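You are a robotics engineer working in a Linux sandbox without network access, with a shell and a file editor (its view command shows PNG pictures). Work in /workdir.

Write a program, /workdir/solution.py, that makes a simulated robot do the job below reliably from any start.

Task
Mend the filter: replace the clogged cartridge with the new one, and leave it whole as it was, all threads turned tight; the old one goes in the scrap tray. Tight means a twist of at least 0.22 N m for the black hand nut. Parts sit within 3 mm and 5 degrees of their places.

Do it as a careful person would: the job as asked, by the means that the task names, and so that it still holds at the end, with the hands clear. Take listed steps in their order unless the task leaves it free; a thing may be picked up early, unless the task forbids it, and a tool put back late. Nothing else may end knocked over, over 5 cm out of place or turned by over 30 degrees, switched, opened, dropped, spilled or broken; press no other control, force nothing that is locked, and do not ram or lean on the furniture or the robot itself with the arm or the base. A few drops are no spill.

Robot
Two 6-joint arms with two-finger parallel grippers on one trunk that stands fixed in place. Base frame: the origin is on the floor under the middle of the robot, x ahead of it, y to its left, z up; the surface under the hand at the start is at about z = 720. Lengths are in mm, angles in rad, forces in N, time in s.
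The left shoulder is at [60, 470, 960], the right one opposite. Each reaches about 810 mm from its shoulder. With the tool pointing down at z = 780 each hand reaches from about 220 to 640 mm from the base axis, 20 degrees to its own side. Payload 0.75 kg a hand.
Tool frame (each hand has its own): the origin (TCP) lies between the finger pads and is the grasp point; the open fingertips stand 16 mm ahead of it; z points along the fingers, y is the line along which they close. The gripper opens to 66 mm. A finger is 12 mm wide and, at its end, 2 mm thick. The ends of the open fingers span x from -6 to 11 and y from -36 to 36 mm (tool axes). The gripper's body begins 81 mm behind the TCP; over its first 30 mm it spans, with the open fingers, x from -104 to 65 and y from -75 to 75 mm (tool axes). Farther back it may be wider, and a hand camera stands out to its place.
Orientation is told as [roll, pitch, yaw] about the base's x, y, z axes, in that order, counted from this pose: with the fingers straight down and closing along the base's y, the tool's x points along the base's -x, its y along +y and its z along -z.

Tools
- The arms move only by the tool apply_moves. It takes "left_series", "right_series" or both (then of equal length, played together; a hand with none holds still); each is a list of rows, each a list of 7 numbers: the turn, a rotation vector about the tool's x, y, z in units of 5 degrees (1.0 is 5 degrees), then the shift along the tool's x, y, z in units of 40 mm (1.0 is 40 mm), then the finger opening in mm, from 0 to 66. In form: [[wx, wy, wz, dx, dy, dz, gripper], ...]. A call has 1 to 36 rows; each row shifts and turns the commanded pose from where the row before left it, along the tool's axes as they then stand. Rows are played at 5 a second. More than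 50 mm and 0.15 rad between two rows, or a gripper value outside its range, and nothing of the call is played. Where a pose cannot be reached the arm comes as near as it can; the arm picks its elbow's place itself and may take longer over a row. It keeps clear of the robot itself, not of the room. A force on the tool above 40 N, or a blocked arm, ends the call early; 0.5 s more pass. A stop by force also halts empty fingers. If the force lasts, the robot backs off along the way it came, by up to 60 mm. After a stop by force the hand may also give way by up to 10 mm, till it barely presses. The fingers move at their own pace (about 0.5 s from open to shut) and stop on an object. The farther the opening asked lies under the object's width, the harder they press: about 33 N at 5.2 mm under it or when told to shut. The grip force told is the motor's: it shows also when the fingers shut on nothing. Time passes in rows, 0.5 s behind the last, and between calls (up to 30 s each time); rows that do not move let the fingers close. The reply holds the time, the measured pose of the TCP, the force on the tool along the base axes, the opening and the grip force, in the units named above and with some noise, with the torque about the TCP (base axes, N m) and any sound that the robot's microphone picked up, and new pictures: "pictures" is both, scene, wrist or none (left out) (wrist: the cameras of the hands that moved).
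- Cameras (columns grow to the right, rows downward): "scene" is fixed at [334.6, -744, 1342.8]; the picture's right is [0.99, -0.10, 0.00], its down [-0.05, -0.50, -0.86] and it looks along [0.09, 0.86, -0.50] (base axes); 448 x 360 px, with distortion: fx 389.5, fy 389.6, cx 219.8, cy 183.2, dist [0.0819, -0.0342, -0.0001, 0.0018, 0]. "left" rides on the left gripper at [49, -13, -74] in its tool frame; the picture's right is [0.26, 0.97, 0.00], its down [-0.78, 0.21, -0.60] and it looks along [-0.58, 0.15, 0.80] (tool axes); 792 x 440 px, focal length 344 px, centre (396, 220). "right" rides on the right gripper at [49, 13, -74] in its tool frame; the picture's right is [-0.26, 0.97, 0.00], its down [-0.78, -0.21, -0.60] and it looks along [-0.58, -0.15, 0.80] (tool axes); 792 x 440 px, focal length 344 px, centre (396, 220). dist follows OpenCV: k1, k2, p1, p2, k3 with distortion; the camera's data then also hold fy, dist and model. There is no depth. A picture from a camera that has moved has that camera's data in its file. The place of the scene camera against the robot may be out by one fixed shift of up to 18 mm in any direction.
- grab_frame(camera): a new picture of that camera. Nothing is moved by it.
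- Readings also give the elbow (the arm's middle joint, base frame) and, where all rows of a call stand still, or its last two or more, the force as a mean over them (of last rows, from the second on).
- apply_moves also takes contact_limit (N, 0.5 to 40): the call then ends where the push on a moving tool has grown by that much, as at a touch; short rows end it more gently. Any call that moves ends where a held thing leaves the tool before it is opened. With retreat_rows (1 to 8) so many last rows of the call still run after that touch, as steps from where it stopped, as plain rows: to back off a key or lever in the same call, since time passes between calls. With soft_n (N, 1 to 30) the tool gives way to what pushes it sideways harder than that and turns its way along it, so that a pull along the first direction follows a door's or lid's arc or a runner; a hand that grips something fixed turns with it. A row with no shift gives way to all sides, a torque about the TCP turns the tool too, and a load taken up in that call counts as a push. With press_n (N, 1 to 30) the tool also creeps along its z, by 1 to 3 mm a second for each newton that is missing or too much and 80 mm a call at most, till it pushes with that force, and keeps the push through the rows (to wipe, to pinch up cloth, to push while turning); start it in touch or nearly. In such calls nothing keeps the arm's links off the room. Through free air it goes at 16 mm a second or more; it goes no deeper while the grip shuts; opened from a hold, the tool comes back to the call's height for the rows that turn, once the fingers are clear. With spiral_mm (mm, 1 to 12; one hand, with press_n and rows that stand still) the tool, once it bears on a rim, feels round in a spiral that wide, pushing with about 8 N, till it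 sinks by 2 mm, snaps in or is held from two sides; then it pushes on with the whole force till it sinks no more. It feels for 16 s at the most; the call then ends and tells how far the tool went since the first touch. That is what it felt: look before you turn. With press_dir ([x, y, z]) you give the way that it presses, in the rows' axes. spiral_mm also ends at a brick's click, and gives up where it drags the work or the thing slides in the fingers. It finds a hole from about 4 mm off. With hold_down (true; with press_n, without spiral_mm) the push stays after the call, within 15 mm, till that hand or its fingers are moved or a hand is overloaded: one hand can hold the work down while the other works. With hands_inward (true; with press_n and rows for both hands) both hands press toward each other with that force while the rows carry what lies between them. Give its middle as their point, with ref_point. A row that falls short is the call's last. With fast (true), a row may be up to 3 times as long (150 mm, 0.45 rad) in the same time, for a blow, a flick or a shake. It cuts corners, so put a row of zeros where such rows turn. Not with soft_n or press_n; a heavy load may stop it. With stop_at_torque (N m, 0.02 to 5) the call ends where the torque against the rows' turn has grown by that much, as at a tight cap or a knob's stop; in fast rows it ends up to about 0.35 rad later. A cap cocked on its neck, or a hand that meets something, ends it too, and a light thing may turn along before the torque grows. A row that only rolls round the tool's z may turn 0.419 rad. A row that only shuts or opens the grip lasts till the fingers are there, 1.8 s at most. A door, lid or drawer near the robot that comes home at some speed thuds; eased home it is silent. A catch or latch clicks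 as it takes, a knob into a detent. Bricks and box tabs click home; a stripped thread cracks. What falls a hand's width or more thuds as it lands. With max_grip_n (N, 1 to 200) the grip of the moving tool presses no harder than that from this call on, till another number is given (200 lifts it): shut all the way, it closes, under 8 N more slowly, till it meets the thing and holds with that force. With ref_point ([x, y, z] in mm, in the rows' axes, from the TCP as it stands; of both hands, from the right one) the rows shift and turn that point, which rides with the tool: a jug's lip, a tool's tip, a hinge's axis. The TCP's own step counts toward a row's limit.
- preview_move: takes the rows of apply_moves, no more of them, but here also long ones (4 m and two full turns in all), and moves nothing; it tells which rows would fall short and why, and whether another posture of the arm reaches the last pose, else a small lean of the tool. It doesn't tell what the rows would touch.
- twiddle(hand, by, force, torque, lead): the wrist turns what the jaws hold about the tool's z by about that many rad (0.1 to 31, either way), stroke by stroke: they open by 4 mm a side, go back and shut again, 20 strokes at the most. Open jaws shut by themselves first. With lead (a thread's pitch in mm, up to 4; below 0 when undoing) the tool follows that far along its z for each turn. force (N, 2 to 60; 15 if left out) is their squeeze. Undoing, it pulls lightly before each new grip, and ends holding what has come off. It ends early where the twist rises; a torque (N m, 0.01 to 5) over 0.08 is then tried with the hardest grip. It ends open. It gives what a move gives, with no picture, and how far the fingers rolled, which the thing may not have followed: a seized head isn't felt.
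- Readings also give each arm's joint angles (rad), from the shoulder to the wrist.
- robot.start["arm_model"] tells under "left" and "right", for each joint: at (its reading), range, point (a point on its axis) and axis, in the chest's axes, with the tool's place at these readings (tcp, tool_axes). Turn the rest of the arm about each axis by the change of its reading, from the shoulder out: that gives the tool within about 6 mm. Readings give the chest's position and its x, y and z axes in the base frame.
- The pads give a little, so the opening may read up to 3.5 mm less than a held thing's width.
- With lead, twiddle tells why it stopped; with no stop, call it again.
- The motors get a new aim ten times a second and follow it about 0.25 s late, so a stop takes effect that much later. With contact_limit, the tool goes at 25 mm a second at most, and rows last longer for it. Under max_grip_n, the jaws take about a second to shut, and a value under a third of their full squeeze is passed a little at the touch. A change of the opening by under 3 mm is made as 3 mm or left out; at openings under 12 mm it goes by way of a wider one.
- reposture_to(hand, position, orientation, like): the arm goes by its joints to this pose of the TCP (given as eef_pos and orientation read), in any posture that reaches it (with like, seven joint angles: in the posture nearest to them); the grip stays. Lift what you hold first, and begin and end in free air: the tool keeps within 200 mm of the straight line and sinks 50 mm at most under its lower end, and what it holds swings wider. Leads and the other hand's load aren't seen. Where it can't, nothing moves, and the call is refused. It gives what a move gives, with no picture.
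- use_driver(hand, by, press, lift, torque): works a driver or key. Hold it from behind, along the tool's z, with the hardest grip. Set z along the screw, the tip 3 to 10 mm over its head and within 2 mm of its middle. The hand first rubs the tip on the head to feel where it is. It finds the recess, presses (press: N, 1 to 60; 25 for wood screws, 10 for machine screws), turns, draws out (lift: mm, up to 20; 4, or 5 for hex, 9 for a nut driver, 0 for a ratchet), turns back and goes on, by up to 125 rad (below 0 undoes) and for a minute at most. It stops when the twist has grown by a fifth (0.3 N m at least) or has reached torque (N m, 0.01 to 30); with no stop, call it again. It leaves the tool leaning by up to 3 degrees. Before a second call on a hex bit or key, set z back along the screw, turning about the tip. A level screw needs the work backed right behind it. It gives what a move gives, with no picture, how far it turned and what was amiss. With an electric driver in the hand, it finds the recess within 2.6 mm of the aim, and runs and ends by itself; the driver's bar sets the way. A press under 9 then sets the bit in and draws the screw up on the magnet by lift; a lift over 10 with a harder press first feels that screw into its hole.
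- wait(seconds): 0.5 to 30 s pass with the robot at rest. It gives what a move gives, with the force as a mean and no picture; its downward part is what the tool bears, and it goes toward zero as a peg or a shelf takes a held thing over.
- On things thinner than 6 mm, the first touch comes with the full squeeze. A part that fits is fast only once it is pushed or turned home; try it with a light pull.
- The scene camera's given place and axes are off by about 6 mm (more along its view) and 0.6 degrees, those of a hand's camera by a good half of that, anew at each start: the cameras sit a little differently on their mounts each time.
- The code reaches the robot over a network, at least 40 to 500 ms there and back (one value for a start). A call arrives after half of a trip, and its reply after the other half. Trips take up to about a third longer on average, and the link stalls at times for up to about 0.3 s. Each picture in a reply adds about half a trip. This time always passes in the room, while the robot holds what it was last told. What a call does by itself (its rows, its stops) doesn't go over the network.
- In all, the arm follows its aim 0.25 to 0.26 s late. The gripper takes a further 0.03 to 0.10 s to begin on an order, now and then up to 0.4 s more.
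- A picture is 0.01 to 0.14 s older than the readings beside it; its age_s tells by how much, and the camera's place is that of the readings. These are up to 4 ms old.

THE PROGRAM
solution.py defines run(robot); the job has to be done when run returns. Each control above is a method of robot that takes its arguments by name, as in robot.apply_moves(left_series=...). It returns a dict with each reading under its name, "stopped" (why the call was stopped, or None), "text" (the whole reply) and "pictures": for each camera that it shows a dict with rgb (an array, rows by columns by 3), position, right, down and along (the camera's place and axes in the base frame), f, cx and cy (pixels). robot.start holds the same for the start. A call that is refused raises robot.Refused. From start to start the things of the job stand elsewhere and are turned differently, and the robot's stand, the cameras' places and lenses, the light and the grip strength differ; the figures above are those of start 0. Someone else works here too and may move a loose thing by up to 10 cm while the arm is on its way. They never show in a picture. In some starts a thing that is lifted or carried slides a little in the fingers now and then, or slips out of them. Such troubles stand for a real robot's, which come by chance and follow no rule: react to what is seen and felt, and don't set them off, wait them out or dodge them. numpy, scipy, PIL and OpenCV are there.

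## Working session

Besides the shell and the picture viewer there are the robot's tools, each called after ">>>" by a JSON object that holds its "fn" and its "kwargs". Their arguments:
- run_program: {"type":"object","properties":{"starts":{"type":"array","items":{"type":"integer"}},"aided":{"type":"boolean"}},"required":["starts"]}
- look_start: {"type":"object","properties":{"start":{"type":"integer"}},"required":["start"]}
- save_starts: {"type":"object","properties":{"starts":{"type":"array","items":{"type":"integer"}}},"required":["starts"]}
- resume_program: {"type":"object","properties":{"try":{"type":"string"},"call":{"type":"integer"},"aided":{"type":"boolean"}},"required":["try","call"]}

Start 0 reads:
clock: 0.0
left_eef_pos: [281.1, 65.9, 1071.0]
left_orientation: [0.016, 0.007, -0.003]
left_ft_force: [-0.4, 0.0, -0.3]
left_wrist_torque: [0.03, 0.03, 0.02]
left_finger_gap: 65.9
left_finger_force: 0.1
left_joint angles: [1.07, 0.391, 0.0, 0.991, 0.0, 1.777, 1.065]
left_elbow: [141.0, 321.0, 1215.0]
right_eef_pos: [389.2, -238.1, 1014.7]
right_orientation: [-0.009, 0.012, 0.005]
right_ft_force: [0.2, -0.1, 0.4]
right_wrist_torque: [0.04, 0.02, -0.01]
right_finger_gap: 65.9
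right_finger_force: 0.1
right_joint angles: [0.613, 0.161, 0.0, 1.517, 0.0, 1.478, 0.607]
right_elbow: [148.0, -408.1, 1247.0]
chest position: [0.1, -0.3, 960.0]
chest axes: [[1.0, 0.0004, 0.0], [-0.0004, 1.0, 0.0], [0.0, 0.0, 1.0]]
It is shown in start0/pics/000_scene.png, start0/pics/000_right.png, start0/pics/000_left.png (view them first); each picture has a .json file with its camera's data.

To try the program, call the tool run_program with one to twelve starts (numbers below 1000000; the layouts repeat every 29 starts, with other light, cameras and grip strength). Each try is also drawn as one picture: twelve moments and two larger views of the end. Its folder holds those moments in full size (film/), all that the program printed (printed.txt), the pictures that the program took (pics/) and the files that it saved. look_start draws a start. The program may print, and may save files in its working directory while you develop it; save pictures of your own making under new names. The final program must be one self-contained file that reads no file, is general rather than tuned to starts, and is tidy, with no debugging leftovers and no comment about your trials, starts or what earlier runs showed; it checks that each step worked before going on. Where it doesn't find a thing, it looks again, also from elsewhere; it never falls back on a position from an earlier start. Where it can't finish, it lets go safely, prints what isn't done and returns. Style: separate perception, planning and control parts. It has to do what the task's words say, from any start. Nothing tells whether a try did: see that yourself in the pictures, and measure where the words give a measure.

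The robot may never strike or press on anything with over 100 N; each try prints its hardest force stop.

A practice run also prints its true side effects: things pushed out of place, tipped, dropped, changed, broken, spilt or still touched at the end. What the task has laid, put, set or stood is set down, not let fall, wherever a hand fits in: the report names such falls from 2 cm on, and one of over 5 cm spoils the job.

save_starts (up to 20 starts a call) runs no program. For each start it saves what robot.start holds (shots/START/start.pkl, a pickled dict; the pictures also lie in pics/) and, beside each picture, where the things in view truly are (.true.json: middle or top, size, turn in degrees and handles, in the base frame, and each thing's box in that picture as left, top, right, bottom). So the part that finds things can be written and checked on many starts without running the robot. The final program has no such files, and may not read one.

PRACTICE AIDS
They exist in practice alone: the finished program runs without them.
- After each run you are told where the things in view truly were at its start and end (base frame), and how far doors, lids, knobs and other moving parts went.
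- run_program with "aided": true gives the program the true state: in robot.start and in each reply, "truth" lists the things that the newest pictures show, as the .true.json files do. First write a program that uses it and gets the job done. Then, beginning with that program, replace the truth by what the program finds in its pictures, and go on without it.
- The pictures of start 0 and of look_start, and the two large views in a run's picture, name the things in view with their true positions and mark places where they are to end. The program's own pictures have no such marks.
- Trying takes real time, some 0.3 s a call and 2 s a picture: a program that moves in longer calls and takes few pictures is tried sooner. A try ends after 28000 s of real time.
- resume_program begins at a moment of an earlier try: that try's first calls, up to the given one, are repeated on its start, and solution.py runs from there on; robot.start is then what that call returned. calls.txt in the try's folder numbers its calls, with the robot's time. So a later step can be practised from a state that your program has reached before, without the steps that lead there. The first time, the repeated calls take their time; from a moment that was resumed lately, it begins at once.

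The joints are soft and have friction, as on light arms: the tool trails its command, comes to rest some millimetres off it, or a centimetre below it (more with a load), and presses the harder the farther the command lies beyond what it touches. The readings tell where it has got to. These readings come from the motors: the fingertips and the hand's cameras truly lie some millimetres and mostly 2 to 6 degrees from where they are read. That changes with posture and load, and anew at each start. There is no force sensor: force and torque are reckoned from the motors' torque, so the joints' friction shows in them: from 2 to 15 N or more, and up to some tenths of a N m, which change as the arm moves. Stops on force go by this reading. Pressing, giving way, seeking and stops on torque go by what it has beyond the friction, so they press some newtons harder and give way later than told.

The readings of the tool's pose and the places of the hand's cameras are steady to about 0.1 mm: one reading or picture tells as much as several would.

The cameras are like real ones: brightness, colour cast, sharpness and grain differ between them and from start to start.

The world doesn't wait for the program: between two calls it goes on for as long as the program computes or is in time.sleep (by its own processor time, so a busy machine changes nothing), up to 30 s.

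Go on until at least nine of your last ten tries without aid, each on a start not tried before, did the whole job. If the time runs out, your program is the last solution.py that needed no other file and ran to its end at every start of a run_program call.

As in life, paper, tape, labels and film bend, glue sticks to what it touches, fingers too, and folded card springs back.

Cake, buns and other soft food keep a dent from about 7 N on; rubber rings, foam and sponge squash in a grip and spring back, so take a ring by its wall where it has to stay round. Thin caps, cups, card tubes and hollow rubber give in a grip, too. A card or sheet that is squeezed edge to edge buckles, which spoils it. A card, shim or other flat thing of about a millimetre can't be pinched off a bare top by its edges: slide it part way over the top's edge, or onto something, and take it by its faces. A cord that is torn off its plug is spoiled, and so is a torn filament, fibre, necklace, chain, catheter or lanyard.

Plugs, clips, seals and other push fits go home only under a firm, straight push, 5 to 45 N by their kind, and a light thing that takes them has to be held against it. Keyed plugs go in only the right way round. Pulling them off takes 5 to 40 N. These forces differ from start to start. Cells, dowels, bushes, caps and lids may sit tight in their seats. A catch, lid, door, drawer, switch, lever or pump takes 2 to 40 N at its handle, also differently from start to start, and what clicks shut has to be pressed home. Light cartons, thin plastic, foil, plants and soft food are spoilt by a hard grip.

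```bash
cd /workdir; ls -laR . | head -50; cat start0/pics/*.json; nproc; free -g; python3 -c "import cv2, scipy, numpy; print(cv2.__version__, scipy.__version__, numpy.__version__)"; python3 --version
```

```text
.:
total 16
drwxr-xr-x  4 agent agent 4096 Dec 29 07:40 .
drwxr-xr-x 22 root  root  4096 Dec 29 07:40 ..
drwxr-xr-x  2 agent agent 4096 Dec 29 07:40 pics
drwxr-xr-x  3 agent agent 4096 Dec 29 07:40 start0

./pics:
total 8
drwxr-xr-x 2 agent agent 4096 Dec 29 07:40 .
drwxr-xr-x 4 agent agent 4096 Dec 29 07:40 ..

./start0:
total 12
drwxr-xr-x 3 agent agent 4096 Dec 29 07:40 .
drwxr-xr-x 4 agent agent 4096 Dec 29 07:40 ..
drwxr-xr-x 2 agent agent 4096 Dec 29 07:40 pics

./start0/pics:
total 1036
drwxr-xr-x 2 agent agent   4096 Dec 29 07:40 .
drwxr-xr-x 3 agent agent   4096 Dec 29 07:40 ..
-rw-r--r-- 1 agent agent    192 Jan  1  1970 000_left.json
-rw-r--r-- 1 agent agent 354446 Jan  1  1970 000_left.png
-rw-r--r-- 1 agent agent    198 Jan  1  1970 000_right.json
-rw-r--r-- 1 agent agent 455009 Jan  1  1970 000_right.png
-rw-r--r-- 1 agent agent    275 Jan  1  1970 000_scene.json
-rw-r--r-- 1 agent agent 223459 Jan  1  1970 000_scene.png
{"position": [233.3, 52.6, 1145.9], "right": [-0.252, 0.9676, 0.0143], "down": [0.7803, 0.1944, 0.5945], "along": [0.5724, 0.1611, -0.804], "f": 343.8, "cx": 396.0, "cy": 220.0, "age_s": 0.04}{"position": [341.4, -225.5, 1089.1], "right": [0.2508, 0.968, -0.0119], "down": [0.7831, -0.1956, 0.5904], "along": [0.5691, -0.1575, -0.8071], "f": 343.8, "cx": 396.0, "cy": 220.0, "age_s": 0.022}{"position": [334.6, -744.0, 1342.8], "right": [0.9948, -0.1014, 0.0], "down": [-0.0511, -0.5018, -0.8635], "along": [0.0876, 0.859, -0.5044], "f": 389.5, "cx": 219.8, "cy": 183.2, "fy": 389.6, "dist": [0.0819, -0.0342, -0.0001, 0.0018, 0], "model":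 "radial", "age_s": 0.048}2
               total        used        free      shared  buff/cache   available
Mem:               3           0           3           0           0           3
Swap:              0           0           0
4.12.0 1.16.1 2.3.5
Python 3.13.15
```

View /workdir/start0/pics/000_scene.png

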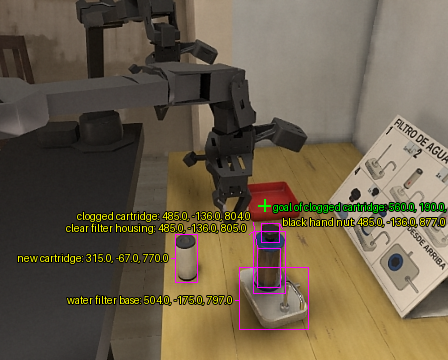

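View /workdir/start0/pics/000_right.png

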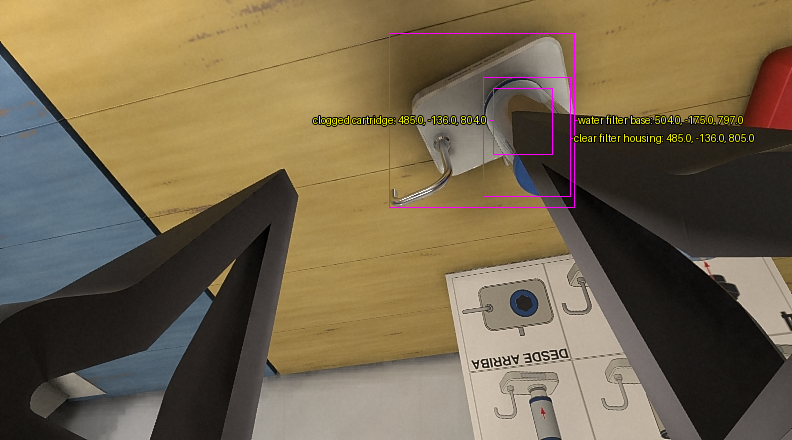

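View /workdir/start0/pics/000_left.png

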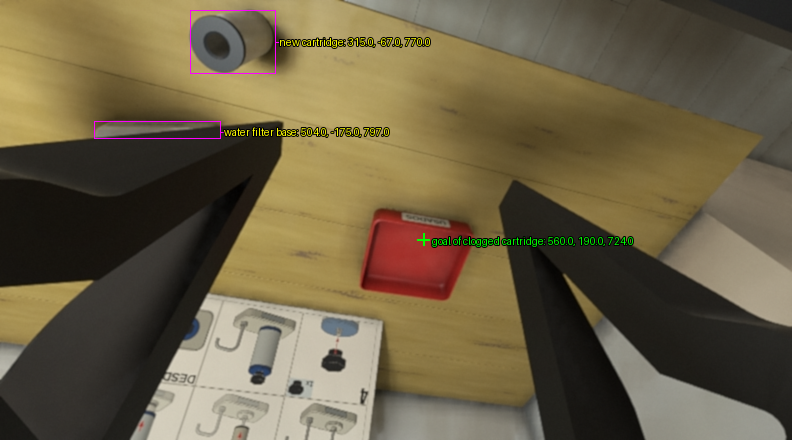

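>>> {"fn": "save_starts", "kwargs": {"starts": [0,1,2,3,4,5,6,7,8,9,10,11,12,13,14,15,16,17,18,19]}}

```text
shots/0: start.pkl, pics/000_scene.true.json, pics/000_right.true.json, pics/000_left.true.json
shots/1: start.pkl, pics/000_scene.true.json, pics/000_right.true.json, pics/000_left.true.json
shots/2: start.pkl, pics/000_scene.true.json, pics/000_right.true.json, pics/000_left.true.json
shots/3: start.pkl, pics/000_scene.true.json, pics/000_right.true.json, pics/000_left.true.json
shots/4: start.pkl, pics/000_scene.true.json, pics/000_right.true.json, pics/000_left.true.json
shots/5: start.pkl, pics/000_scene.true.json, pics/000_right.true.json, pics/000_left.true.json
shots/6: start.pkl, pics/000_scene.true.json, pics/000_right.true.json, pics/000_left.true.json
shots/7: start.pkl, pics/000_scene.true.json, pics/000_right.true.json, pics/000_left.true.json
shots/8: start.pkl, pics/000_scene.true.json, pics/000_right.true.json, pics/000_left.true.json
shots/9: start.pkl, pics/000_scene.true.json, pics/000_right.true.json, pics/000_left.true.json
shots/10: start.pkl, pics/000_scene.true.json, pics/000_right.true.json, pics/000_left.true.json
shots/11: start.pkl, pics/000_scene.true.json, pics/000_right.true.json, pics/000_left.true.json
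shots/12: start.pkl, pics/000_scene.true.json, pics/000_right.true.json, pics/000_left.true.json
shots/13: start.pkl, pics/000_scene.true.json, pics/000_right.true.json, pics/000_left.true.json
shots/14: start.pkl, pics/000_scene.true.json, pics/000_right.true.json, pics/000_left.true.json
shots/15: start.pkl, pics/000_scene.true.json, pics/000_right.true.json, pics/000_left.true.json
shots/16: start.pkl, pics/000_scene.true.json, pics/000_right.true.json, pics/000_left.true.json
shots/17: start.pkl, pics/000_scene.true.json, pics/000_right.true.json, pics/000_left.true.json
shots/18: start.pkl, pics/000_scene.true.json, pics/000_right.true.json, pics/000_left.true.json
shots/19: start.pkl, pics/000_scene.true.json, pics/000_right.true.json, pics/000_left.true.json
```

>>> {"fn": "look_start", "kwargs": {"start": 1}}

```text
clock: 0.0
left_eef_pos: [323.9, 140.7, 1014.3]
left_orientation: [0.012, 0.009, -0.002]
left_ft_force: [0.1, -1.1, -0.3]
left_wrist_torque: [-0.01, 0.04, 0.01]
left_finger_gap: 65.9
left_finger_force: 0.1
left_joint angles: [0.895, 0.229, 0.0, 1.424, 0.0, 1.504, 0.892]
left_elbow: [139.0, 371.9, 1238.9]
right_eef_pos: [321.1, -146.7, 1014.5]
right_orientation: [-0.011, 0.009, 0.003]
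right_ft_force: [0.0, 0.4, -0.8]
right_wrist_torque: [0.0, 0.02, -0.01]
right_finger_gap: 65.9
right_finger_force: 0.0
right_joint angles: [0.892, 0.206, 0.0, 1.457, 0.002, 1.494, 0.887]
right_elbow: [135.1, -377.1, 1242.2]
chest position: [-0.1, 0.1, 960.0]
chest axes: [[1.0, 0.0004, 0.0], [-0.0004, 1.0, 0.0], [0.0, 0.0, 1.0]]
pictures: runs/002_start1/pics/000_scene.png, runs/002_start1/pics/000_right.png, runs/002_start1/pics/000_left.png
```

```bash
cd /workdir; ls shots/0 shots/0/pics; cat shots/0/pics/*.true.json; python3 -c "
import pickle
d=pickle.load(open('shots/0/start.pkl','rb'))
for k,v in d.items():
    if k=='pictures':
        for c,p in v.items(): print(c,{a:(b if a!='rgb' else b.shape) for a,b in p.items()})
    else: print(k,v)
"
```

```text
shots/0:
pics
start.pkl

shots/0/pics:
000_left.json
000_left.png
000_left.true.json
000_right.json
000_right.png
000_right.true.json
000_scene.json
000_scene.png
000_scene.true.json
{"time_s": 0.0, "things": [{"name": "water filter base", "centre": [504.0, -175.0, 797.0], "size": [195.0, 118.0, 154.0], "yaw": -76.0, "tilt": 0, "foot_top_z": [720.0, 874.0], "box": [94, 121, 220, 138]}, {"name": "new cartridge", "centre": [315.0, -67.0, 770.0], "size": [44.0, 44.0, 100.0], "yaw": 46.0, "tilt": 0, "foot_top_z": [720.0, 820.0], "box": [190, 10, 275, 73]}, {"name": "clear filter housing", "centre": [485.0, -136.0, 805.0], "size": [60.0, 60.0, 118.0], "yaw": -76.0, "tilt": 0, "foot_top_z": [746.0, 864.0]}, {"name": "black hand nut", "centre": [485.0, -136.0, 877.0], "size": [37.0, 37.0, 26.0], "yaw": -76.0, "tilt": 0, "foot_top_z": [864.0, 890.0]}, {"name": "clogged cartridge", "centre": [485.0, -136.0, 804.0], "size": [44.0, 44.0, 100.0], "yaw": -76.0, "tilt": 0, "foot_top_z": [754.0, 854.0]}, {"name": "filter scrap",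 "top": [560.0, 190.0, 724.0], "size": [144.0, 134.0], "yaw": -87.0}]}{"time_s": 0.0, "things": [{"name": "water filter base", "centre": [504.0, -175.0, 797.0], "size": [195.0, 118.0, 154.0], "yaw": -76.0, "tilt": 0, "foot_top_z": [720.0, 874.0], "box": [389, 33, 574, 207]}, {"name": "new cartridge", "centre": [315.0, -67.0, 770.0], "size": [44.0, 44.0, 100.0], "yaw": 46.0, "tilt": 0, "foot_top_z": [720.0, 820.0]}, {"name": "clear filter housing", "centre": [485.0, -136.0, 805.0], "size": [60.0, 60.0, 118.0], "yaw": -76.0, "tilt": 0, "foot_top_z": [746.0, 864.0], "box": [483, 77, 570, 196]}, {"name": "black hand nut", "centre": [485.0, -136.0, 877.0], "size": [37.0, 37.0, 26.0], "yaw": -76.0, "tilt": 0, "foot_top_z": [864.0, 890.0]}, {"name": "clogged cartridge", "centre": [485.0, -136.0, 804.0], "size": [44.0, 44.0, 100.0], "yaw": -76.0, "tilt": 0, "foot_top_z": [754.0, 854.0], "box": [493, 88, 552, 154]}, {"name": "filter scrap", "top": [560.0, 190.0, 724.0], "size": [144.0, 134.0], "yaw": -87.0}]}{"time_s": 0.0, "things": [{"name": "water filter base", "centre": [504.0, -175.0, 797.0], "size": [195.0, 118.0, 154.0], "yaw": -76.0, "tilt": 0, "foot_top_z": [720.0, 874.0], "box": [239, 267, 308, 329]}, {"name": "new cartridge", "centre": [315.0, -67.0, 770.0], "size": [44.0, 44.0, 100.0], "yaw": 46.0, "tilt": 0, "foot_top_z": [720.0, 820.0], "box": [175, 234, 197, 282]}, {"name": "clear filter housing", "centre": [485.0, -136.0, 805.0], "size": [60.0, 60.0, 118.0], "yaw": -76.0, "tilt": 0, "foot_top_z": [746.0, 864.0], "box": [253, 231, 285, 293]}, {"name": "black hand nut", "centre": [485.0, -136.0, 877.0], "size": [37.0, 37.0, 26.0], "yaw": -76.0, "tilt": 0, "foot_top_z": [864.0, 890.0], "box": [261, 223, 279, 242]}, {"name": "clogged cartridge", "centre": [485.0, -136.0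, 804.0], "size": [44.0, 44.0, 100.0], "yaw": -76.0, "tilt": 0, "foot_top_z": [754.0, 854.0], "box": [257, 248, 280, 287]}, {"name": "filter scrap", "top": [560.0, 190.0, 724.0], "size": [144.0, 134.0], "yaw": -87.0}]}stopped None
text clock: 0.0
left_eef_pos: [281.1, 65.9, 1071.0]
left_orientation: [0.016, 0.007, -0.003]
left_ft_force: [-0.4, 0.0, -0.3]
left_wrist_torque: [0.03, 0.03, 0.02]
left_finger_gap: 65.9
left_finger_force: 0.1
left_joint angles: [1.07, 0.391, 0.0, 0.991, 0.0, 1.777, 1.065]
left_elbow: [141.0, 321.0, 1215.0]
right_eef_pos: [389.2, -238.1, 1014.7]
right_orientation: [-0.009, 0.012, 0.005]
right_ft_force: [0.2, -0.1, 0.4]
right_wrist_torque: [0.04, 0.02, -0.01]
right_finger_gap: 65.9
right_finger_force: 0.1
right_joint angles: [0.613, 0.161, 0.0, 1.517, 0.0, 1.478, 0.607]
right_elbow: [148.0, -408.1, 1247.0]
chest position: [0.1, -0.3, 960.0]
chest axes: [[1.0, 0.0004, 0.0], [-0.0004, 1.0, 0.0], [0.0, 0.0, 1.0]]
clock 0.0
left_eef_pos [281.1, 65.9, 1071.0]
left_orientation [0.016, 0.007, -0.003]
left_ft_force [-0.4, 0.0, -0.3]
left_wrist_torque [0.03, 0.03, 0.02]
left_finger_gap 65.9
left_finger_force 0.1
left_joint angles [1.07, 0.391, 0.0, 0.991, 0.0, 1.777, 1.065]
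left_elbow [141.0, 321.0, 1215.0]
right_eef_pos [389.2, -238.1, 1014.7]
right_orientation [-0.009, 0.012, 0.005]
right_ft_force [0.2, -0.1, 0.4]
right_wrist_torque [0.04, 0.02, -0.01]
right_finger_gap 65.9
right_finger_force 0.1
right_joint angles [0.613, 0.161, 0.0, 1.517, 0.0, 1.478, 0.607]
right_elbow [148.0, -408.1, 1247.0]
chest position [0.1, -0.3, 960.0]
chest axes [[1.0, 0.0004, 0.0], [-0.0004, 1.0, 0.0], [0.0, 0.0, 1.0]]
scene {'position': array([ 334.6, -744. , 1342.8]), 'right': array([ 0.9948, -0.1014,  0.    ]), 'down': array([-0.0511, -0.5018, -0.8635]), 'along': array([ 0.0876,  0.859 , -0.5044]), 'f': 389.5, 'cx': 219.8, 'cy': 183.2, 'fy': 389.6, 'dist': array([ 0.0819, -0.0342, -0.0001,  0.0018,  0.    ]), 'model': 'radial', 'age_s': 0.048, 'rgb': (360, 448, 3)}
right {'position': array([ 341.4, -225.5, 1089.1]), 'right': array([ 0.2508,  0.968 , -0.0119]), 'down': array([ 0.7831, -0.1956,  0.5904]), 'along': array([ 0.5691, -0.1575, -0.8071]), 'f': 343.8, 'cx': 396.0, 'cy': 220.0, 'age_s': 0.022, 'rgb': (440, 792, 3)}
left {'position': array([ 233.3,   52.6, 1145.9]), 'right': array([-0.252 ,  0.9676,  0.0143]), 'down': array([0.7803, 0.1944, 0.5945]), 'along': array([ 0.5724,  0.1611, -0.804 ]), 'f': 343.8, 'cx': 396.0, 'cy': 220.0, 'age_s': 0.04, 'rgb': (440, 792, 3)}
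arm_model {'left': {'at': [1.07024, 0.39095, 0.00017, 0.9917, -0.00017, 1.77605, 1.06517], 'range': [[-3.05433, 3.05433], [-1.81514, 1.22173], [0.0, 0.0], [0.03491, 3.10669], [-3.05433, 3.05433], [-1.8326, 2.19911], [-3.05433, 3.05433]], 'point': [[60.0, 470.0, -48.0], [60.0, 470.0, 0.0], [60.0, 470.0, 0.0], [141.3, 321.4, 254.7], [235.6, 149.1, 292.1], [282.7, 62.9, 310.8], [281.9, 64.4, 206.1]], 'axis': [[0.0, 0.0, -1.0], [0.8773, 0.48, 0.0], [0.0, 0.0, 0.0], [0.8773, 0.48, 0.0], [-0.4715, 0.8618, -0.1871], [0.8773, 0.48, 0.0002], [0.008, -0.015, 0.9999]], 'slides': [False, False, False, False, False, False, False], 'tcp': [281.2, 65.9, 111.1], 'tool_axes': [[-1.0, 0.0041, 0.0072], [0.0042, 0.9999, 0.015], [-0.0072, 0.015, -0.9999]]}, 'right': {'at': [0.61348, 0.16127, 0.0, 1.51652, 0.00052, 1.47829, 0.6072], 'range': [[-3.05433, 3.05433], [-1.81514, 1.22173], [0.0, 0.0], [0.03491, 3.10669], [-3.05433, 3.05433], [-1.8326, 2.19911], [-3.05433, 3.05433]], 'point': [[60.0, -470.0, -48.1], [60.0, -470.0, 0.0], [60.0, -470.0, 0.0], [147.4, -408.4, 286.5], [310.0, -294.0, 265.2], [391.3, -236.7, 254.5], [390.1, -237.6, 149.8]], 'axis': [[0.0, 0.0, 1.0], [-0.5757, 0.8177, 0.0], [0.0, 0.0, 0.0], [-0.5757, 0.8177, 0.0], [0.813, 0.5724, -0.1068], [-0.5756, 0.8177, 0.0005], [-0.0122, -0.008, -0.9999]], 'slides': [False, False, False, False, False, False, False], 'tcp': [389.0, -238.3, 54.8], 'tool_axes': [[-0.9999, -0.0053, 0.0114], [-0.0054, 1.0, -0.0079], [-0.0114, -0.008, -0.9999]]}}
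```

>>> {"fn": "save_starts", "kwargs": {"starts": [20,21,22,23,24,25,26,27,28]}}

```text
shots/20: start.pkl, pics/000_scene.true.json, pics/000_right.true.json, pics/000_left.true.json
shots/21: start.pkl, pics/000_scene.true.json, pics/000_right.true.json, pics/000_left.true.json
shots/22: start.pkl, pics/000_scene.true.json, pics/000_right.true.json, pics/000_left.true.json
shots/23: start.pkl, pics/000_scene.true.json, pics/000_right.true.json, pics/000_left.true.json
shots/24: start.pkl, pics/000_scene.true.json, pics/000_right.true.json, pics/000_left.true.json
shots/25: start.pkl, pics/000_scene.true.json, pics/000_right.true.json, pics/000_left.true.json
shots/26: start.pkl, pics/000_scene.true.json, pics/000_right.true.json, pics/000_left.true.json
shots/27: start.pkl, pics/000_scene.true.json, pics/000_right.true.json, pics/000_left.true.json
shots/28: start.pkl, pics/000_scene.true.json, pics/000_right.true.json, pics/000_left.true.json
```

View /workdir/runs/002_start1/pics/000_scene.png

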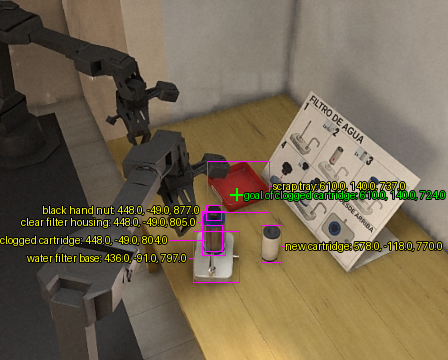

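```bash
cd /workdir; mkdir -p dev; cat > dev/tab.py <<'E'
import json,pickle,numpy as np,cv2
for s in range(29):
    d=pickle.load(open(f'shots/{s}/start.pkl','rb'))
    T={}
    for c in ['scene','left','right']:
        try:
            for t in json.load(open(f'shots/{s}/pics/000_{c}.true.json'))['things']: T.setdefault(t['name'],t)
        except Exception as e: print(e)
    print(s,'L',d['left_eef_pos'],'R',d['right_eef_pos'],'cam',d['pictures']['scene']['position'],d['pictures']['scene']['rgb'].shape, d['pictures']['scene']['f'], d['pictures']['scene'].get('model'), d['pictures']['left']['rgb'].shape,d['pictures']['left']['f'], d['chest position'])
    for n,t in T.items(): print('    ',n,t.get('centre',t.get('top')),t['size'],t['yaw'],t.get('foot_top_z'))
ims=[cv2.cvtColor(pickle.load(open(f'shots/{s}/start.pkl','rb'))['pictures']['scene']['rgb'],cv2.COLOR_RGB2BGR) for s in range(29)]
for i,im in enumerate(ims): cv2.putText(im,str(i),(5,25),0,0.8,(0,255,255),2)
ims=[cv2.resize(i,(448,360)) for i in ims]+[np.zeros((360,448,3),np.uint8)]*7
for k in range(3):
    cv2.imwrite(f'dev/sheet{k}.png',np.vstack([np.hstack(ims[k*12+r*4:k*12+r*4+4]) for r in range(3)]))
E
python3 dev/tab.py
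```

```text
0 L [281.1, 65.9, 1071.0] R [389.2, -238.1, 1014.7] cam [ 334.6 -744.  1342.8] (360, 448, 3) 389.5 radial (440, 792, 3) 343.8 [0.1, -0.3, 960.0]
     water filter base [504.0, -175.0, 797.0] [195.0, 118.0, 154.0] -76.0 [720.0, 874.0]
     new cartridge [315.0, -67.0, 770.0] [44.0, 44.0, 100.0] 46.0 [720.0, 820.0]
     clear filter housing [485.0, -136.0, 805.0] [60.0, 60.0, 118.0] -76.0 [746.0, 864.0]
     black hand nut [485.0, -136.0, 877.0] [37.0, 37.0, 26.0] -76.0 [864.0, 890.0]
     clogged cartridge [485.0, -136.0, 804.0] [44.0, 44.0, 100.0] -76.0 [754.0, 854.0]
     filter scrap [560.0, 190.0, 724.0] [144.0, 134.0] -87.0 None
1 L [323.9, 140.7, 1014.3] R [321.1, -146.7, 1014.5] cam [ 135.4 -774.6 1728.8] (360, 448, 3) 478.9 radial (440, 792, 3) 343.8 [-0.1, 0.1, 960.0]
     water filter base [436.0, -91.0, 797.0] [195.0, 118.0, 154.0] -117.0 [720.0, 874.0]
     new cartridge [578.0, -118.0, 770.0] [44.0, 44.0, 100.0] 101.0 [720.0, 820.0]
     clear filter housing [448.0, -49.0, 805.0] [60.0, 60.0, 118.0] -117.0 [746.0, 864.0]
     black hand nut [448.0, -49.0, 877.0] [37.0, 37.0, 26.0] -117.0 [864.0, 890.0]
     clogged cartridge [448.0, -49.0, 804.0] [44.0, 44.0, 100.0] -117.0 [754.0, 854.0]
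     filter scrap [610.0, 140.0, 724.0] [144.0, 134.0] -87.0 None
     scrap tray [610.0, 140.0, 737.0] [150.0, 140.0, 35.0] -87.0 [720.0, 755.0]
2 L [386.1, 231.2, 1047.5] R [279.6, -70.9, 1085.2] cam [ 124.9 -560.1 1404.2] (360, 448, 3) 399.6 radial (440, 792, 3) 343.8 [0.1, -0.0, 959.8]
     water filter base [434.0, 51.0, 797.0] [195.0, 118.0, 154.0] -76.0 [720.0, 874.0]
     new cartridge [611.0, -106.0, 770.0] [44.0, 44.0, 100.0] -146.0 [720.0, 820.0]
     clear filter housing [415.0, 91.0, 805.0] [60.0, 60.0, 118.0] -76.0 [746.0, 864.0]
     black hand nut [415.0, 91.0, 877.0] [37.0, 37.0, 26.0] -76.0 [864.0, 890.0]
     clogged cartridge [415.0, 91.0, 804.0] [44.0, 44.0, 100.0] -76.0 [754.0, 854.0]
     filter scrap [610.0, 240.0, 724.0] [144.0, 134.0] -87.0 None
     scrap tray [610.0, 240.0, 737.0] [150.0, 140.0, 35.0] -87.0 [720.0, 755.0]
3 L [340.8, 90.1, 1013.1] R [262.0, -121.4, 1075.2] cam [ 269.   -94.5 1740.6] (360, 448, 3) 327.3 radial (440, 792, 3) 343.8 [-0.0, 0.0, 959.9]
     water filter base [388.0, -73.0, 797.0] [195.0, 118.0, 154.0] -86.0 [720.0, 874.0]
     new cartridge [464.0, -263.0, 770.0] [44.0, 44.0, 100.0] -143.0 [720.0, 820.0]
     clear filter housing [376.0, -31.0, 805.0] [60.0, 60.0, 118.0] -86.0 [746.0, 864.0]
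     black hand nut [376.0, -31.0, 877.0] [37.0, 37.0, 26.0] -86.0 [864.0, 890.0]
     clogged cartridge [376.0, -31.0, 804.0] [44.0, 44.0, 100.0] -86.0 [754.0, 854.0]
     filter scrap [560.0, 140.0, 724.0] [144.0, 134.0] -87.0 None
     scrap tray [560.0, 140.0, 737.0] [150.0, 140.0, 35.0] -87.0 [720.0, 755.0]
4 L [348.0, 231.2, 1065.7] R [327.7, -129.9, 1014.4] cam [ -57.9 -400.4 1313.4] (360, 448, 3) 478.9 radial (440, 792, 3) 343.8 [0.2, 0.1, 960.0]
     water filter base [435.0, 21.0, 797.0] [195.0, 118.0, 154.0] -98.0 [720.0, 874.0]
     new cartridge [541.0, -156.0, 770.0] [44.0, 44.0, 100.0] -56.0 [720.0, 820.0]
     clear filter housing [432.0, 65.0, 805.0] [60.0, 60.0, 118.0] -98.0 [746.0, 864.0]
     black hand nut [432.0, 65.0, 877.0] [37.0, 37.0, 26.0] -98.0 [864.0, 890.0]
     clogged cartridge [432.0, 65.0, 804.0] [44.0, 44.0, 100.0] -98.0 [754.0, 854.0]
     filter scrap [560.0, 290.0, 724.0] [144.0, 134.0] -87.0 None
     scrap tray [560.0, 290.0, 737.0] [150.0, 140.0, 35.0] -87.0 [720.0, 755.0]
5 L [414.9, 348.8, 1057.7] R [277.1, -79.6, 1067.0] cam [ 384.6 -438.4 1539.3] (360, 448, 3) 409.0 radial (440, 792, 3) 343.8 [-0.1, -0.0, 960.1]
     water filter base [511.0, 73.0, 797.0] [195.0, 118.0, 154.0] -122.0 [720.0, 874.0]
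     new cartridge [413.0, -91.0, 770.0] [44.0, 44.0, 100.0] -1.0 [720.0, 820.0]
     clear filter housing [526.0, 114.0, 805.0] [60.0, 60.0, 118.0] -122.0 [746.0, 864.0]
     black hand nut [526.0, 114.0, 877.0] [37.0, 37.0, 26.0] -122.0 [864.0, 890.0]
     clogged cartridge [526.0, 114.0, 804.0] [44.0, 44.0, 100.0] -122.0 [754.0, 854.0]
     filter scrap [610.0, 290.0, 724.0] [144.0, 134.0] -87.0 None
     scrap tray [610.0, 290.0, 737.0] [150.0, 140.0, 35.0] -87.0 [720.0, 755.0]
6 L [353.7, 221.6, 1043.1] R [336.5, -104.0, 1013.6] cam [ 256.8 -623.  1329.1] (360, 448, 3) 410.3 radial (440, 792, 3) 343.8 [0.2, 0.1, 959.9]
     water filter base [465.0, 19.0, 797.0] [195.0, 118.0, 154.0] -78.0 [720.0, 874.0]
     new cartridge [453.0, -216.0, 770.0] [44.0, 44.0, 100.0] -22.0 [720.0, 820.0]
     clear filter housing [447.0, 59.0, 805.0] [60.0, 60.0, 118.0] -78.0 [746.0, 864.0]
     black hand nut [447.0, 59.0, 877.0] [37.0, 37.0, 26.0] -78.0 [864.0, 890.0]
     clogged cartridge [447.0, 59.0, 804.0] [44.0, 44.0, 100.0] -78.0 [754.0, 854.0]
     filter scrap [510.0, 290.0, 724.0] [144.0, 134.0] -87.0 None
     scrap tray [510.0, 290.0, 737.0] [150.0, 140.0, 35.0] -87.0 [720.0, 755.0]
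7 L [375.6, 181.5, 1014.0] R [335.1, -108.8, 1013.8] cam [ 195.2 -162.6 1680.7] (360, 448, 3) 470.7 radial (440, 792, 3) 343.8 [-0.1, -0.1, 960.0]
     water filter base [396.0, 7.0, 797.0] [195.0, 118.0, 154.0] -113.0 [720.0, 874.0]
     new cartridge [539.0, -143.0, 770.0] [44.0, 44.0, 100.0] 178.0 [720.0, 820.0]
     clear filter housing [405.0, 50.0, 805.0] [60.0, 60.0, 118.0] -113.0 [746.0, 864.0]
     black hand nut [405.0, 50.0, 877.0] [37.0, 37.0, 26.0] -113.0 [864.0, 890.0]
     clogged cartridge [405.0, 50.0, 804.0] [44.0, 44.0, 100.0] -113.0 [754.0, 854.0]
     filter scrap [510.0, 240.0, 724.0] [144.0, 134.0] -87.0 None
     scrap tray [510.0, 240.0, 737.0] [150.0, 140.0, 35.0] -87.0 [720.0, 755.0]
     leaflet [772.0, 122.0, 853.0] [420.0, 193.0, 265.0] -93.0 [720.0, 985.0]
8 L [347.4, 59.0, 1013.3] R [327.8, -258.5, 1074.3] cam [  76.5 -867.6 1712. ] (360, 448, 3) 478.9 radial (440, 792, 3) 343.8 [0.0, 0.1, 959.9]
     water filter base [425.0, -204.0, 797.0] [195.0, 118.0, 154.0] -60.0 [720.0, 874.0]
     new cartridge [616.0, -230.0, 770.0] [44.0, 44.0, 100.0] -1.0 [720.0, 820.0]
     clear filter housing [396.0, -172.0, 805.0] [60.0, 60.0, 118.0] -60.0 [746.0, 864.0]
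     black hand nut [396.0, -172.0, 877.0] [37.0, 37.0, 26.0] -60.0 [864.0, 890.0]
     clogged cartridge [396.0, -172.0, 804.0] [44.0, 44.0, 100.0] -60.0 [754.0, 854.0]
     filter scrap [560.0, 140.0, 724.0] [144.0, 134.0] -87.0 None
     scrap tray [560.0, 140.0, 737.0] [150.0, 140.0, 35.0] -87.0 [720.0, 755.0]
9 L [341.2, 89.0, 1013.1] R [316.5, -156.4, 1054.8] cam [ 285.5 -512.3 1572.5] (360, 448, 3) 427.9 radial (440, 792, 3) 343.8 [0.1, 0.0, 959.9]
     water filter base [440.0, -132.0, 797.0] [195.0, 118.0, 154.0] -73.0 [720.0, 874.0]
     new cartridge [688.0, -212.0, 770.0] [44.0, 44.0, 100.0] 33.0 [720.0, 820.0]
     clear filter housing [419.0, -94.0, 805.0] [60.0, 60.0, 118.0] -73.0 [746.0, 864.0]
     black hand nut [419.0, -94.0, 877.0] [37.0, 37.0, 26.0] -73.0 [864.0, 890.0]
     clogged cartridge [419.0, -94.0, 804.0] [44.0, 44.0, 100.0] -73.0 [754.0, 854.0]
     filter scrap [610.0, 190.0, 724.0] [144.0, 134.0] -87.0 None
     scrap tray [610.0, 190.0, 737.0] [150.0, 140.0, 35.0] -87.0 [720.0, 755.0]
10 L [371.9, 189.3, 1014.3] R [333.2, -113.2, 1013.6] cam [ -28.2 -568.7 1860.6] (360, 448, 3) 478.9 radial (440, 792, 3) 343.8 [0.1, 0.0, 960.0]
     water filter base [414.0, 44.0, 797.0] [195.0, 118.0, 154.0] -68.0 [720.0, 874.0]
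     new cartridge [599.0, -105.0, 770.0] [44.0, 44.0, 100.0] 66.0 [720.0, 820.0]
     clear filter housing [390.0, 81.0, 805.0] [60.0, 60.0, 118.0] -68.0 [746.0, 864.0]
     black hand nut [390.0, 81.0, 877.0] [37.0, 37.0, 26.0] -68.0 [864.0, 890.0]
     clogged cartridge [390.0, 81.0, 804.0] [44.0, 44.0, 100.0] -68.0 [754.0, 854.0]
     filter scrap [610.0, 140.0, 724.0] [144.0, 134.0] -87.0 None
     scrap tray [610.0, 140.0, 737.0] [150.0, 140.0, 35.0] -87.0 [720.0, 755.0]
11 L [335.1, 110.8, 1013.4] R [269.3, -103.3, 1058.5] cam [ 174.3 -680.3 1321.3] (360, 448, 3) 402.2 radial (440, 792, 3) 343.8 [0.0, -0.2, 959.9]
     water filter base [439.0, -14.0, 797.0] [195.0, 118.0, 154.0] -76.0 [720.0, 874.0]
     new cartridge [400.0, -295.0, 770.0] [44.0, 44.0, 100.0] -80.0 [720.0, 820.0]
     clear filter housing [419.0, 25.0, 805.0] [60.0, 60.0, 118.0] -76.0 [746.0, 864.0]
     black hand nut [419.0, 26.0, 877.0] [37.0, 37.0, 26.0] -76.0 [864.0, 890.0]
     clogged cartridge [419.0, 25.0, 804.0] [44.0, 44.0, 100.0] -76.0 [754.0, 854.0]
     filter scrap [560.0, 190.0, 724.0] [144.0, 134.0] -87.0 None
     scrap tray [560.0, 190.0, 737.0] [150.0, 140.0, 35.0] -87.0 [720.0, 755.0]
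12 L [285.8, 41.0, 1077.1] R [352.5, -289.8, 1082.1] cam [ 265.3 -735.2 1356.7] (360, 448, 3) 449.6 radial (440, 792, 3) 343.8 [-0.0, 0.1, 960.0]
     water filter base [441.0, -273.0, 797.0] [195.0, 118.0, 154.0] -122.0 [720.0, 874.0]
     new cartridge [529.0, -64.0, 770.0] [44.0, 44.0, 100.0] -27.0 [720.0, 820.0]
     clear filter housing [456.0, -232.0, 805.0] [60.0, 60.0, 118.0] -122.0 [746.0, 864.0]
     black hand nut [456.0, -232.0, 877.0] [37.0, 37.0, 26.0] -122.0 [864.0, 890.0]
     clogged cartridge [456.0, -232.0, 804.0] [44.0, 44.0, 100.0] -122.0 [754.0, 854.0]
     filter scrap [610.0, 190.0, 724.0] [144.0, 134.0] -87.0 None
13 L [287.9, -2.6, 1012.9] R [398.6, -308.4, 1068.2] cam [ -28.4 -402.8 1528.5] (360, 448, 3) 473.0 radial (440, 792, 3) 343.8 [-0.2, -0.0, 960.0]
     water filter base [346.0, -227.0, 797.0] [195.0, 118.0, 154.0] -134.0 [720.0, 874.0]
     new cartridge [373.0, -46.0, 770.0] [44.0, 44.0, 100.0] 110.0 [720.0, 820.0]
     clear filter housing [369.0, -190.0, 805.0] [60.0, 60.0, 118.0] -134.0 [746.0, 864.0]
     black hand nut [369.0, -190.0, 877.0] [37.0, 37.0, 26.0] -134.0 [864.0, 890.0]
     clogged cartridge [369.0, -190.0, 804.0] [44.0, 44.0, 100.0] -134.0 [754.0, 854.0]
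     filter scrap [460.0, 140.0, 724.0] [144.0, 134.0] -87.0 None
     scrap tray [460.0, 140.0, 737.0] [150.0, 140.0, 35.0] -87.0 [720.0, 755.0]
     leaflet [648.0, -196.0, 853.0] [420.0, 193.0, 265.0] -108.0 [720.0, 985.0]
14 L [395.4, 469.3, 1035.3] R [426.2, -416.1, 1087.4] cam [ 131.1 -723.2 1404.9] (360, 448, 3) 459.1 radial (440, 792, 3) 343.8 [-0.0, 0.0, 960.2]
     water filter base [334.0, -253.0, 797.0] [195.0, 118.0, 154.0] -116.0 [720.0, 874.0]
     new cartridge [498.0, -166.0, 770.0] [44.0, 44.0, 100.0] 131.0 [720.0, 820.0]
     clear filter housing [345.0, -211.0, 805.0] [60.0, 60.0, 118.0] -116.0 [746.0, 864.0]
     black hand nut [345.0, -211.0, 877.0] [37.0, 37.0, 26.0] -116.0 [864.0, 890.0]
     clogged cartridge [345.0, -211.0, 804.0] [44.0, 44.0, 100.0] -116.0 [754.0, 854.0]
     filter scrap [346.0, -22.0, 724.0] [144.0, 134.0] -87.0 None
15 L [385.7, 286.9, 1078.8] R [269.6, -103.1, 1061.0] cam [ 196.  -564.3 1397.2] (360, 448, 3) 413.8 radial (440, 792, 3) 343.8 [-0.1, 0.1, 960.1]
     water filter base [507.0, 69.0, 797.0] [195.0, 118.0, 154.0] -136.0 [720.0, 874.0]
     new cartridge [561.0, -261.0, 770.0] [44.0, 44.0, 100.0] 149.0 [720.0, 820.0]
     clear filter housing [531.0, 105.0, 805.0] [60.0, 60.0, 118.0] -136.0 [746.0, 864.0]
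     black hand nut [531.0, 105.0, 877.0] [37.0, 37.0, 26.0] -136.0 [864.0, 890.0]
     clogged cartridge [531.0, 105.0, 804.0] [44.0, 44.0, 100.0] -136.0 [754.0, 854.0]
     filter scrap [610.0, 290.0, 724.0] [144.0, 134.0] -87.0 None
     scrap tray [610.0, 290.0, 737.0] [150.0, 140.0, 35.0] -87.0 [720.0, 755.0]
16 L [320.9, 146.9, 1014.4] R [271.5, -98.4, 1071.9] cam [-194.9 -461.4 1287.3] (360, 448, 3) 478.9 radial (440, 792, 3) 343.8 [-0.1, 0.0, 959.9]
     water filter base [359.0, -20.0, 797.0] [195.0, 118.0, 154.0] -134.0 [720.0, 874.0]
     new cartridge [451.0, -216.0, 770.0] [44.0, 44.0, 100.0] 165.0 [720.0, 820.0]
     clear filter housing [382.0, 17.0, 805.0] [60.0, 60.0, 118.0] -134.0 [746.0, 864.0]
     black hand nut [382.0, 17.0, 877.0] [37.0, 37.0, 26.0] -134.0 [864.0, 890.0]
     clogged cartridge [382.0, 17.0, 804.0] [44.0, 44.0, 100.0] -134.0 [754.0, 854.0]
     filter scrap [560.0, 190.0, 724.0] [144.0, 134.0] -87.0 None
     scrap tray [560.0, 190.0, 737.0] [150.0, 140.0, 35.0] -87.0 [720.0, 755.0]
17 L [287.7, -0.5, 1040.8] R [286.8, -207.4, 1138.8] cam [ 296.4 -768.  1433.9] (360, 448, 3) 416.0 radial (440, 792, 3) 343.8 [-0.0, 0.0, 960.0]
     water filter base [401.0, -185.0, 797.0] [195.0, 118.0, 154.0] -116.0 [720.0, 874.0]
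     new cartridge [536.0, -413.0, 770.0] [44.0, 44.0, 100.0] 149.0 [720.0, 820.0]
     clear filter housing [412.0, -143.0, 805.0] [60.0, 60.0, 118.0] -116.0 [746.0, 864.0]
     black hand nut [412.0, -143.0, 877.0] [37.0, 37.0, 26.0] -116.0 [864.0, 890.0]
     clogged cartridge [412.0, -143.0, 804.0] [44.0, 44.0, 100.0] -116.0 [754.0, 854.0]
     filter scrap [510.0, 140.0, 724.0] [144.0, 134.0] -87.0 None
     scrap tray [510.0, 140.0, 737.0] [150.0, 140.0, 35.0] -87.0 [720.0, 755.0]
18 L [299.9, 187.7, 1100.6] R [337.7, -100.9, 1013.3] cam [ 144.2  860.2 1708.9] (360, 448, 3) 478.9 radial (440, 792, 3) 343.8 [-0.1, 0.2, 960.1]
     water filter base [441.0, 5.0, 797.0] [195.0, 118.0, 154.0] -110.0 [720.0, 874.0]
     new cartridge [511.0, -210.0, 770.0] [44.0, 44.0, 100.0] -101.0 [720.0, 820.0]
     clear filter housing [447.0, 49.0, 805.0] [60.0, 60.0, 118.0] -110.0 [746.0, 864.0]
     black hand nut [447.0, 49.0, 877.0] [37.0, 37.0, 26.0] -110.0 [864.0, 890.0]
     clogged cartridge [447.0, 49.0, 804.0] [44.0, 44.0, 100.0] -110.0 [754.0, 854.0]
     filter scrap [560.0, 290.0, 724.0] [144.0, 134.0] -87.0 None
19 L [320.2, 148.4, 1014.1] R [322.0, -143.0, 1014.0] cam [-126.5   20.  1473.1] (360, 448, 3) 191.8 radial (440, 792, 3) 343.8 [-0.0, 0.1, 959.9]
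     water filter base [396.0, -88.0, 797.0] [195.0, 118.0, 154.0] -77.0 [720.0, 874.0]
     new cartridge [547.0, -131.0, 770.0] [44.0, 44.0, 100.0] 50.0 [720.0, 820.0]
     clear filter housing [377.0, -48.0, 805.0] [60.0, 60.0, 118.0] -77.0 [746.0, 864.0]
     black hand nut [377.0, -48.0, 877.0] [37.0, 37.0, 26.0] -77.0 [864.0, 890.0]
     clogged cartridge [377.0, -48.0, 804.0] [44.0, 44.0, 100.0] -77.0 [754.0, 854.0]
     filter scrap [560.0, 240.0, 724.0] [144.0, 134.0] -87.0 None
     scrap tray [560.0, 240.0, 737.0] [150.0, 140.0, 35.0] -87.0 [720.0, 755.0]
20 L [334.7, 110.0, 1013.8] R [269.3, -102.9, 1077.9] cam [ 228.3 -718.9 1484. ] (360, 448, 3) 478.9 radial (440, 792, 3) 343.8 [-0.1, 0.1, 960.1]
     water filter base [361.0, -37.0, 797.0] [195.0, 118.0, 154.0] -113.0 [720.0, 874.0]
     new cartridge [523.0, -115.0, 770.0] [44.0, 44.0, 100.0] 85.0 [720.0, 820.0]
     clear filter housing [369.0, 6.0, 805.0] [60.0, 60.0, 118.0] -113.0 [746.0, 864.0]
     black hand nut [369.0, 6.0, 877.0] [37.0, 37.0, 26.0] -113.0 [864.0, 890.0]
     clogged cartridge [369.0, 6.0, 804.0] [44.0, 44.0, 100.0] -113.0 [754.0, 854.0]
     filter scrap [560.0, 90.0, 724.0] [144.0, 134.0] -87.0 None
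     scrap tray [560.0, 90.0, 737.0] [150.0, 140.0, 35.0] -87.0 [720.0, 755.0]
21 L [290.8, 201.2, 1114.2] R [335.0, -108.7, 1013.8] cam [ 260.9  733.1 1414.3] (360, 448, 3) 422.0 radial (440, 792, 3) 343.8 [-0.1, 0.3, 960.0]
     water filter base [406.0, 13.0, 797.0] [195.0, 118.0, 154.0] -126.0 [720.0, 874.0]
     new cartridge [532.0, -149.0, 770.0] [44.0, 44.0, 100.0] -138.0 [720.0, 820.0]
     clear filter housing [423.0, 53.0, 805.0] [60.0, 60.0, 118.0] -126.0 [746.0, 864.0]
     black hand nut [423.0, 53.0, 877.0] [37.0, 37.0, 26.0] -126.0 [864.0, 890.0]
     clogged cartridge [423.0, 53.0, 804.0] [44.0, 44.0, 100.0] -126.0 [754.0, 854.0]
     filter scrap [560.0, 290.0, 724.0] [144.0, 134.0] -87.0 None
22 L [301.0, 185.6, 1111.1] R [344.0, -77.1, 1012.8] cam [ 306.2 -399.1 1583. ] (360, 448, 3) 398.8 radial (440, 792, 3) 343.8 [0.2, -0.1, 960.0]
     water filter base [483.0, 7.0, 797.0] [195.0, 118.0, 154.0] -61.0 [720.0, 874.0]
     new cartridge [289.0, -64.0, 770.0] [44.0, 44.0, 100.0] -170.0 [720.0, 820.0]
     clear filter housing [454.0, 40.0, 805.0] [60.0, 60.0, 118.0] -61.0 [746.0, 864.0]
     black hand nut [454.0, 40.0, 877.0] [37.0, 37.0, 26.0] -61.0 [864.0, 890.0]
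     clogged cartridge [454.0, 40.0, 804.0] [44.0, 44.0, 100.0] -61.0 [754.0, 854.0]
     filter scrap [510.0, 240.0, 724.0] [144.0, 134.0] -87.0 None
     scrap tray [510.0, 240.0, 737.0] [150.0, 140.0, 35.0] -87.0 [720.0, 755.0]
23 L [367.1, 199.3, 1044.4] R [273.0, -93.6, 1059.7] cam [ 237.3 -512.7 1524.4] (360, 448, 3) 403.8 radial (440, 792, 3) 343.8 [-0.1, -0.1, 959.8]
     water filter base [354.0, -25.0, 797.0] [195.0, 118.0, 154.0] -84.0 [720.0, 874.0]
     new cartridge [489.0, -20.0, 770.0] [44.0, 44.0, 100.0] 130.0 [720.0, 820.0]
     clear filter housing [341.0, 17.0, 805.0] [60.0, 60.0, 118.0] -84.0 [746.0, 864.0]
     black hand nut [341.0, 17.0, 877.0] [37.0, 37.0, 26.0] -84.0 [864.0, 890.0]
     clogged cartridge [341.0, 17.0, 804.0] [44.0, 44.0, 100.0] -84.0 [754.0, 854.0]
     filter scrap [510.0, 240.0, 724.0] [144.0, 134.0] -87.0 None
     scrap tray [510.0, 240.0, 737.0] [150.0, 140.0, 35.0] -87.0 [720.0, 755.0]
24 L [320.1, 149.1, 1014.6] R [274.1, -89.9, 1052.1] cam [  81.1 -876.9 1559.8] (360, 448, 3) 478.9 radial (440, 792, 3) 343.8 [-0.1, -0.1, 959.9]
     water filter base [390.0, 3.0, 797.0] [195.0, 118.0, 154.0] -67.0 [720.0, 874.0]
     new cartridge [609.0, -183.0, 770.0] [44.0, 44.0, 100.0] -111.0 [720.0, 820.0]
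     clear filter housing [365.0, 39.0, 805.0] [60.0, 60.0, 118.0] -67.0 [746.0, 864.0]
     black hand nut [365.0, 39.0, 877.0] [37.0, 37.0, 26.0] -67.0 [864.0, 890.0]
     clogged cartridge [365.0, 39.0, 804.0] [44.0, 44.0, 100.0] -67.0 [754.0, 854.0]
     filter scrap [510.0, 240.0, 724.0] [144.0, 134.0] -87.0 None
     scrap tray [510.0, 240.0, 737.0] [150.0, 140.0, 35.0] -87.0 [720.0, 755.0]
25 L [332.5, 118.7, 1014.4] R [321.6, -144.8, 1064.3] cam [ 285.4 -699.8 1319.6] (360, 448, 3) 410.2 radial (440, 792, 3) 343.8 [-0.1, 0.2, 960.2]
     water filter base [388.0, -113.0, 797.0] [195.0, 118.0, 154.0] -107.0 [720.0, 874.0]
     new cartridge [519.0, -47.0, 770.0] [44.0, 44.0, 100.0] -173.0 [720.0, 820.0]
     clear filter housing [392.0, -69.0, 805.0] [60.0, 60.0, 118.0] -107.0 [746.0, 864.0]
     black hand nut [392.0, -69.0, 877.0] [37.0, 37.0, 26.0] -107.0 [864.0, 890.0]
     clogged cartridge [392.0, -69.0, 804.0] [44.0, 44.0, 100.0] -107.0 [754.0, 854.0]
     filter scrap [560.0, 140.0, 724.0] [144.0, 134.0] -87.0 None
     scrap tray [560.0, 140.0, 737.0] [150.0, 140.0, 35.0] -87.0 [720.0, 755.0]
26 L [350.7, 31.5, 1012.3] R [365.1, -315.2, 1119.7] cam [ 449.2 -764.4 1378.1] (360, 448, 3) 440.7 radial (440, 792, 3) 343.8 [0.1, 0.0, 960.3]
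     water filter base [541.0, -270.0, 797.0] [195.0, 118.0, 154.0] -70.0 [720.0, 874.0]
     new cartridge [461.0, -4.0, 770.0] [44.0, 44.0, 100.0] 34.0 [720.0, 820.0]
     clear filter housing [518.0, -232.0, 805.0] [60.0, 60.0, 118.0] -70.0 [746.0, 864.0]
     black hand nut [518.0, -232.0, 877.0] [37.0, 37.0, 26.0] -70.0 [864.0, 890.0]
     clogged cartridge [518.0, -232.0, 804.0] [44.0, 44.0, 100.0] -70.0 [754.0, 854.0]
     filter scrap [610.0, 90.0, 724.0] [144.0, 134.0] -87.0 None
     scrap tray [610.0, 90.0, 737.0] [150.0, 140.0, 35.0] -87.0 [720.0, 755.0]
27 L [342.6, 84.2, 1013.7] R [284.5, -210.2, 1139.2] cam [ 369.4 -666.7 1480.2] (360, 448, 3) 401.1 radial (440, 792, 3) 343.8 [0.1, -0.0, 960.1]
     water filter base [456.0, -157.0, 797.0] [195.0, 118.0, 154.0] -98.0 [720.0, 874.0]
     new cartridge [687.0, -171.0, 770.0] [44.0, 44.0, 100.0] 7.0 [720.0, 820.0]
     clear filter housing [454.0, -113.0, 805.0] [60.0, 60.0, 118.0] -98.0 [746.0, 864.0]
     black hand nut [454.0, -113.0, 877.0] [37.0, 37.0, 26.0] -98.0 [864.0, 890.0]
     clogged cartridge [454.0, -113.0, 804.0] [44.0, 44.0, 100.0] -98.0 [754.0, 854.0]
     filter scrap [610.0, 140.0, 724.0] [144.0, 134.0] -87.0 None
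     scrap tray [610.0, 140.0, 737.0] [150.0, 140.0, 35.0] -87.0 [720.0, 755.0]
28 L [336.6, 105.7, 1013.8] R [271.3, -99.0, 1080.6] cam [ 171.2 -899.  1718.6] (360, 448, 3) 478.9 radial (440, 792, 3) 343.8 [0.1, 0.0, 959.9]
     water filter base [367.0, -34.0, 797.0] [195.0, 118.0, 154.0] -77.0 [720.0, 874.0]
     new cartridge [504.0, -272.0, 770.0] [44.0, 44.0, 100.0] -164.0 [720.0, 820.0]
     clear filter housing [349.0, 5.0, 805.0] [60.0, 60.0, 118.0] -77.0 [746.0, 864.0]
     black hand nut [349.0, 5.0, 877.0] [37.0, 37.0, 26.0] -77.0 [864.0, 890.0]
     clogged cartridge [349.0, 5.0, 804.0] [44.0, 44.0, 100.0] -77.0 [754.0, 854.0]
     filter scrap [560.0, 190.0, 724.0] [144.0, 134.0] -87.0 None
     scrap tray [560.0, 190.0, 737.0] [150.0, 140.0, 35.0] -87.0 [720.0, 755.0]
```

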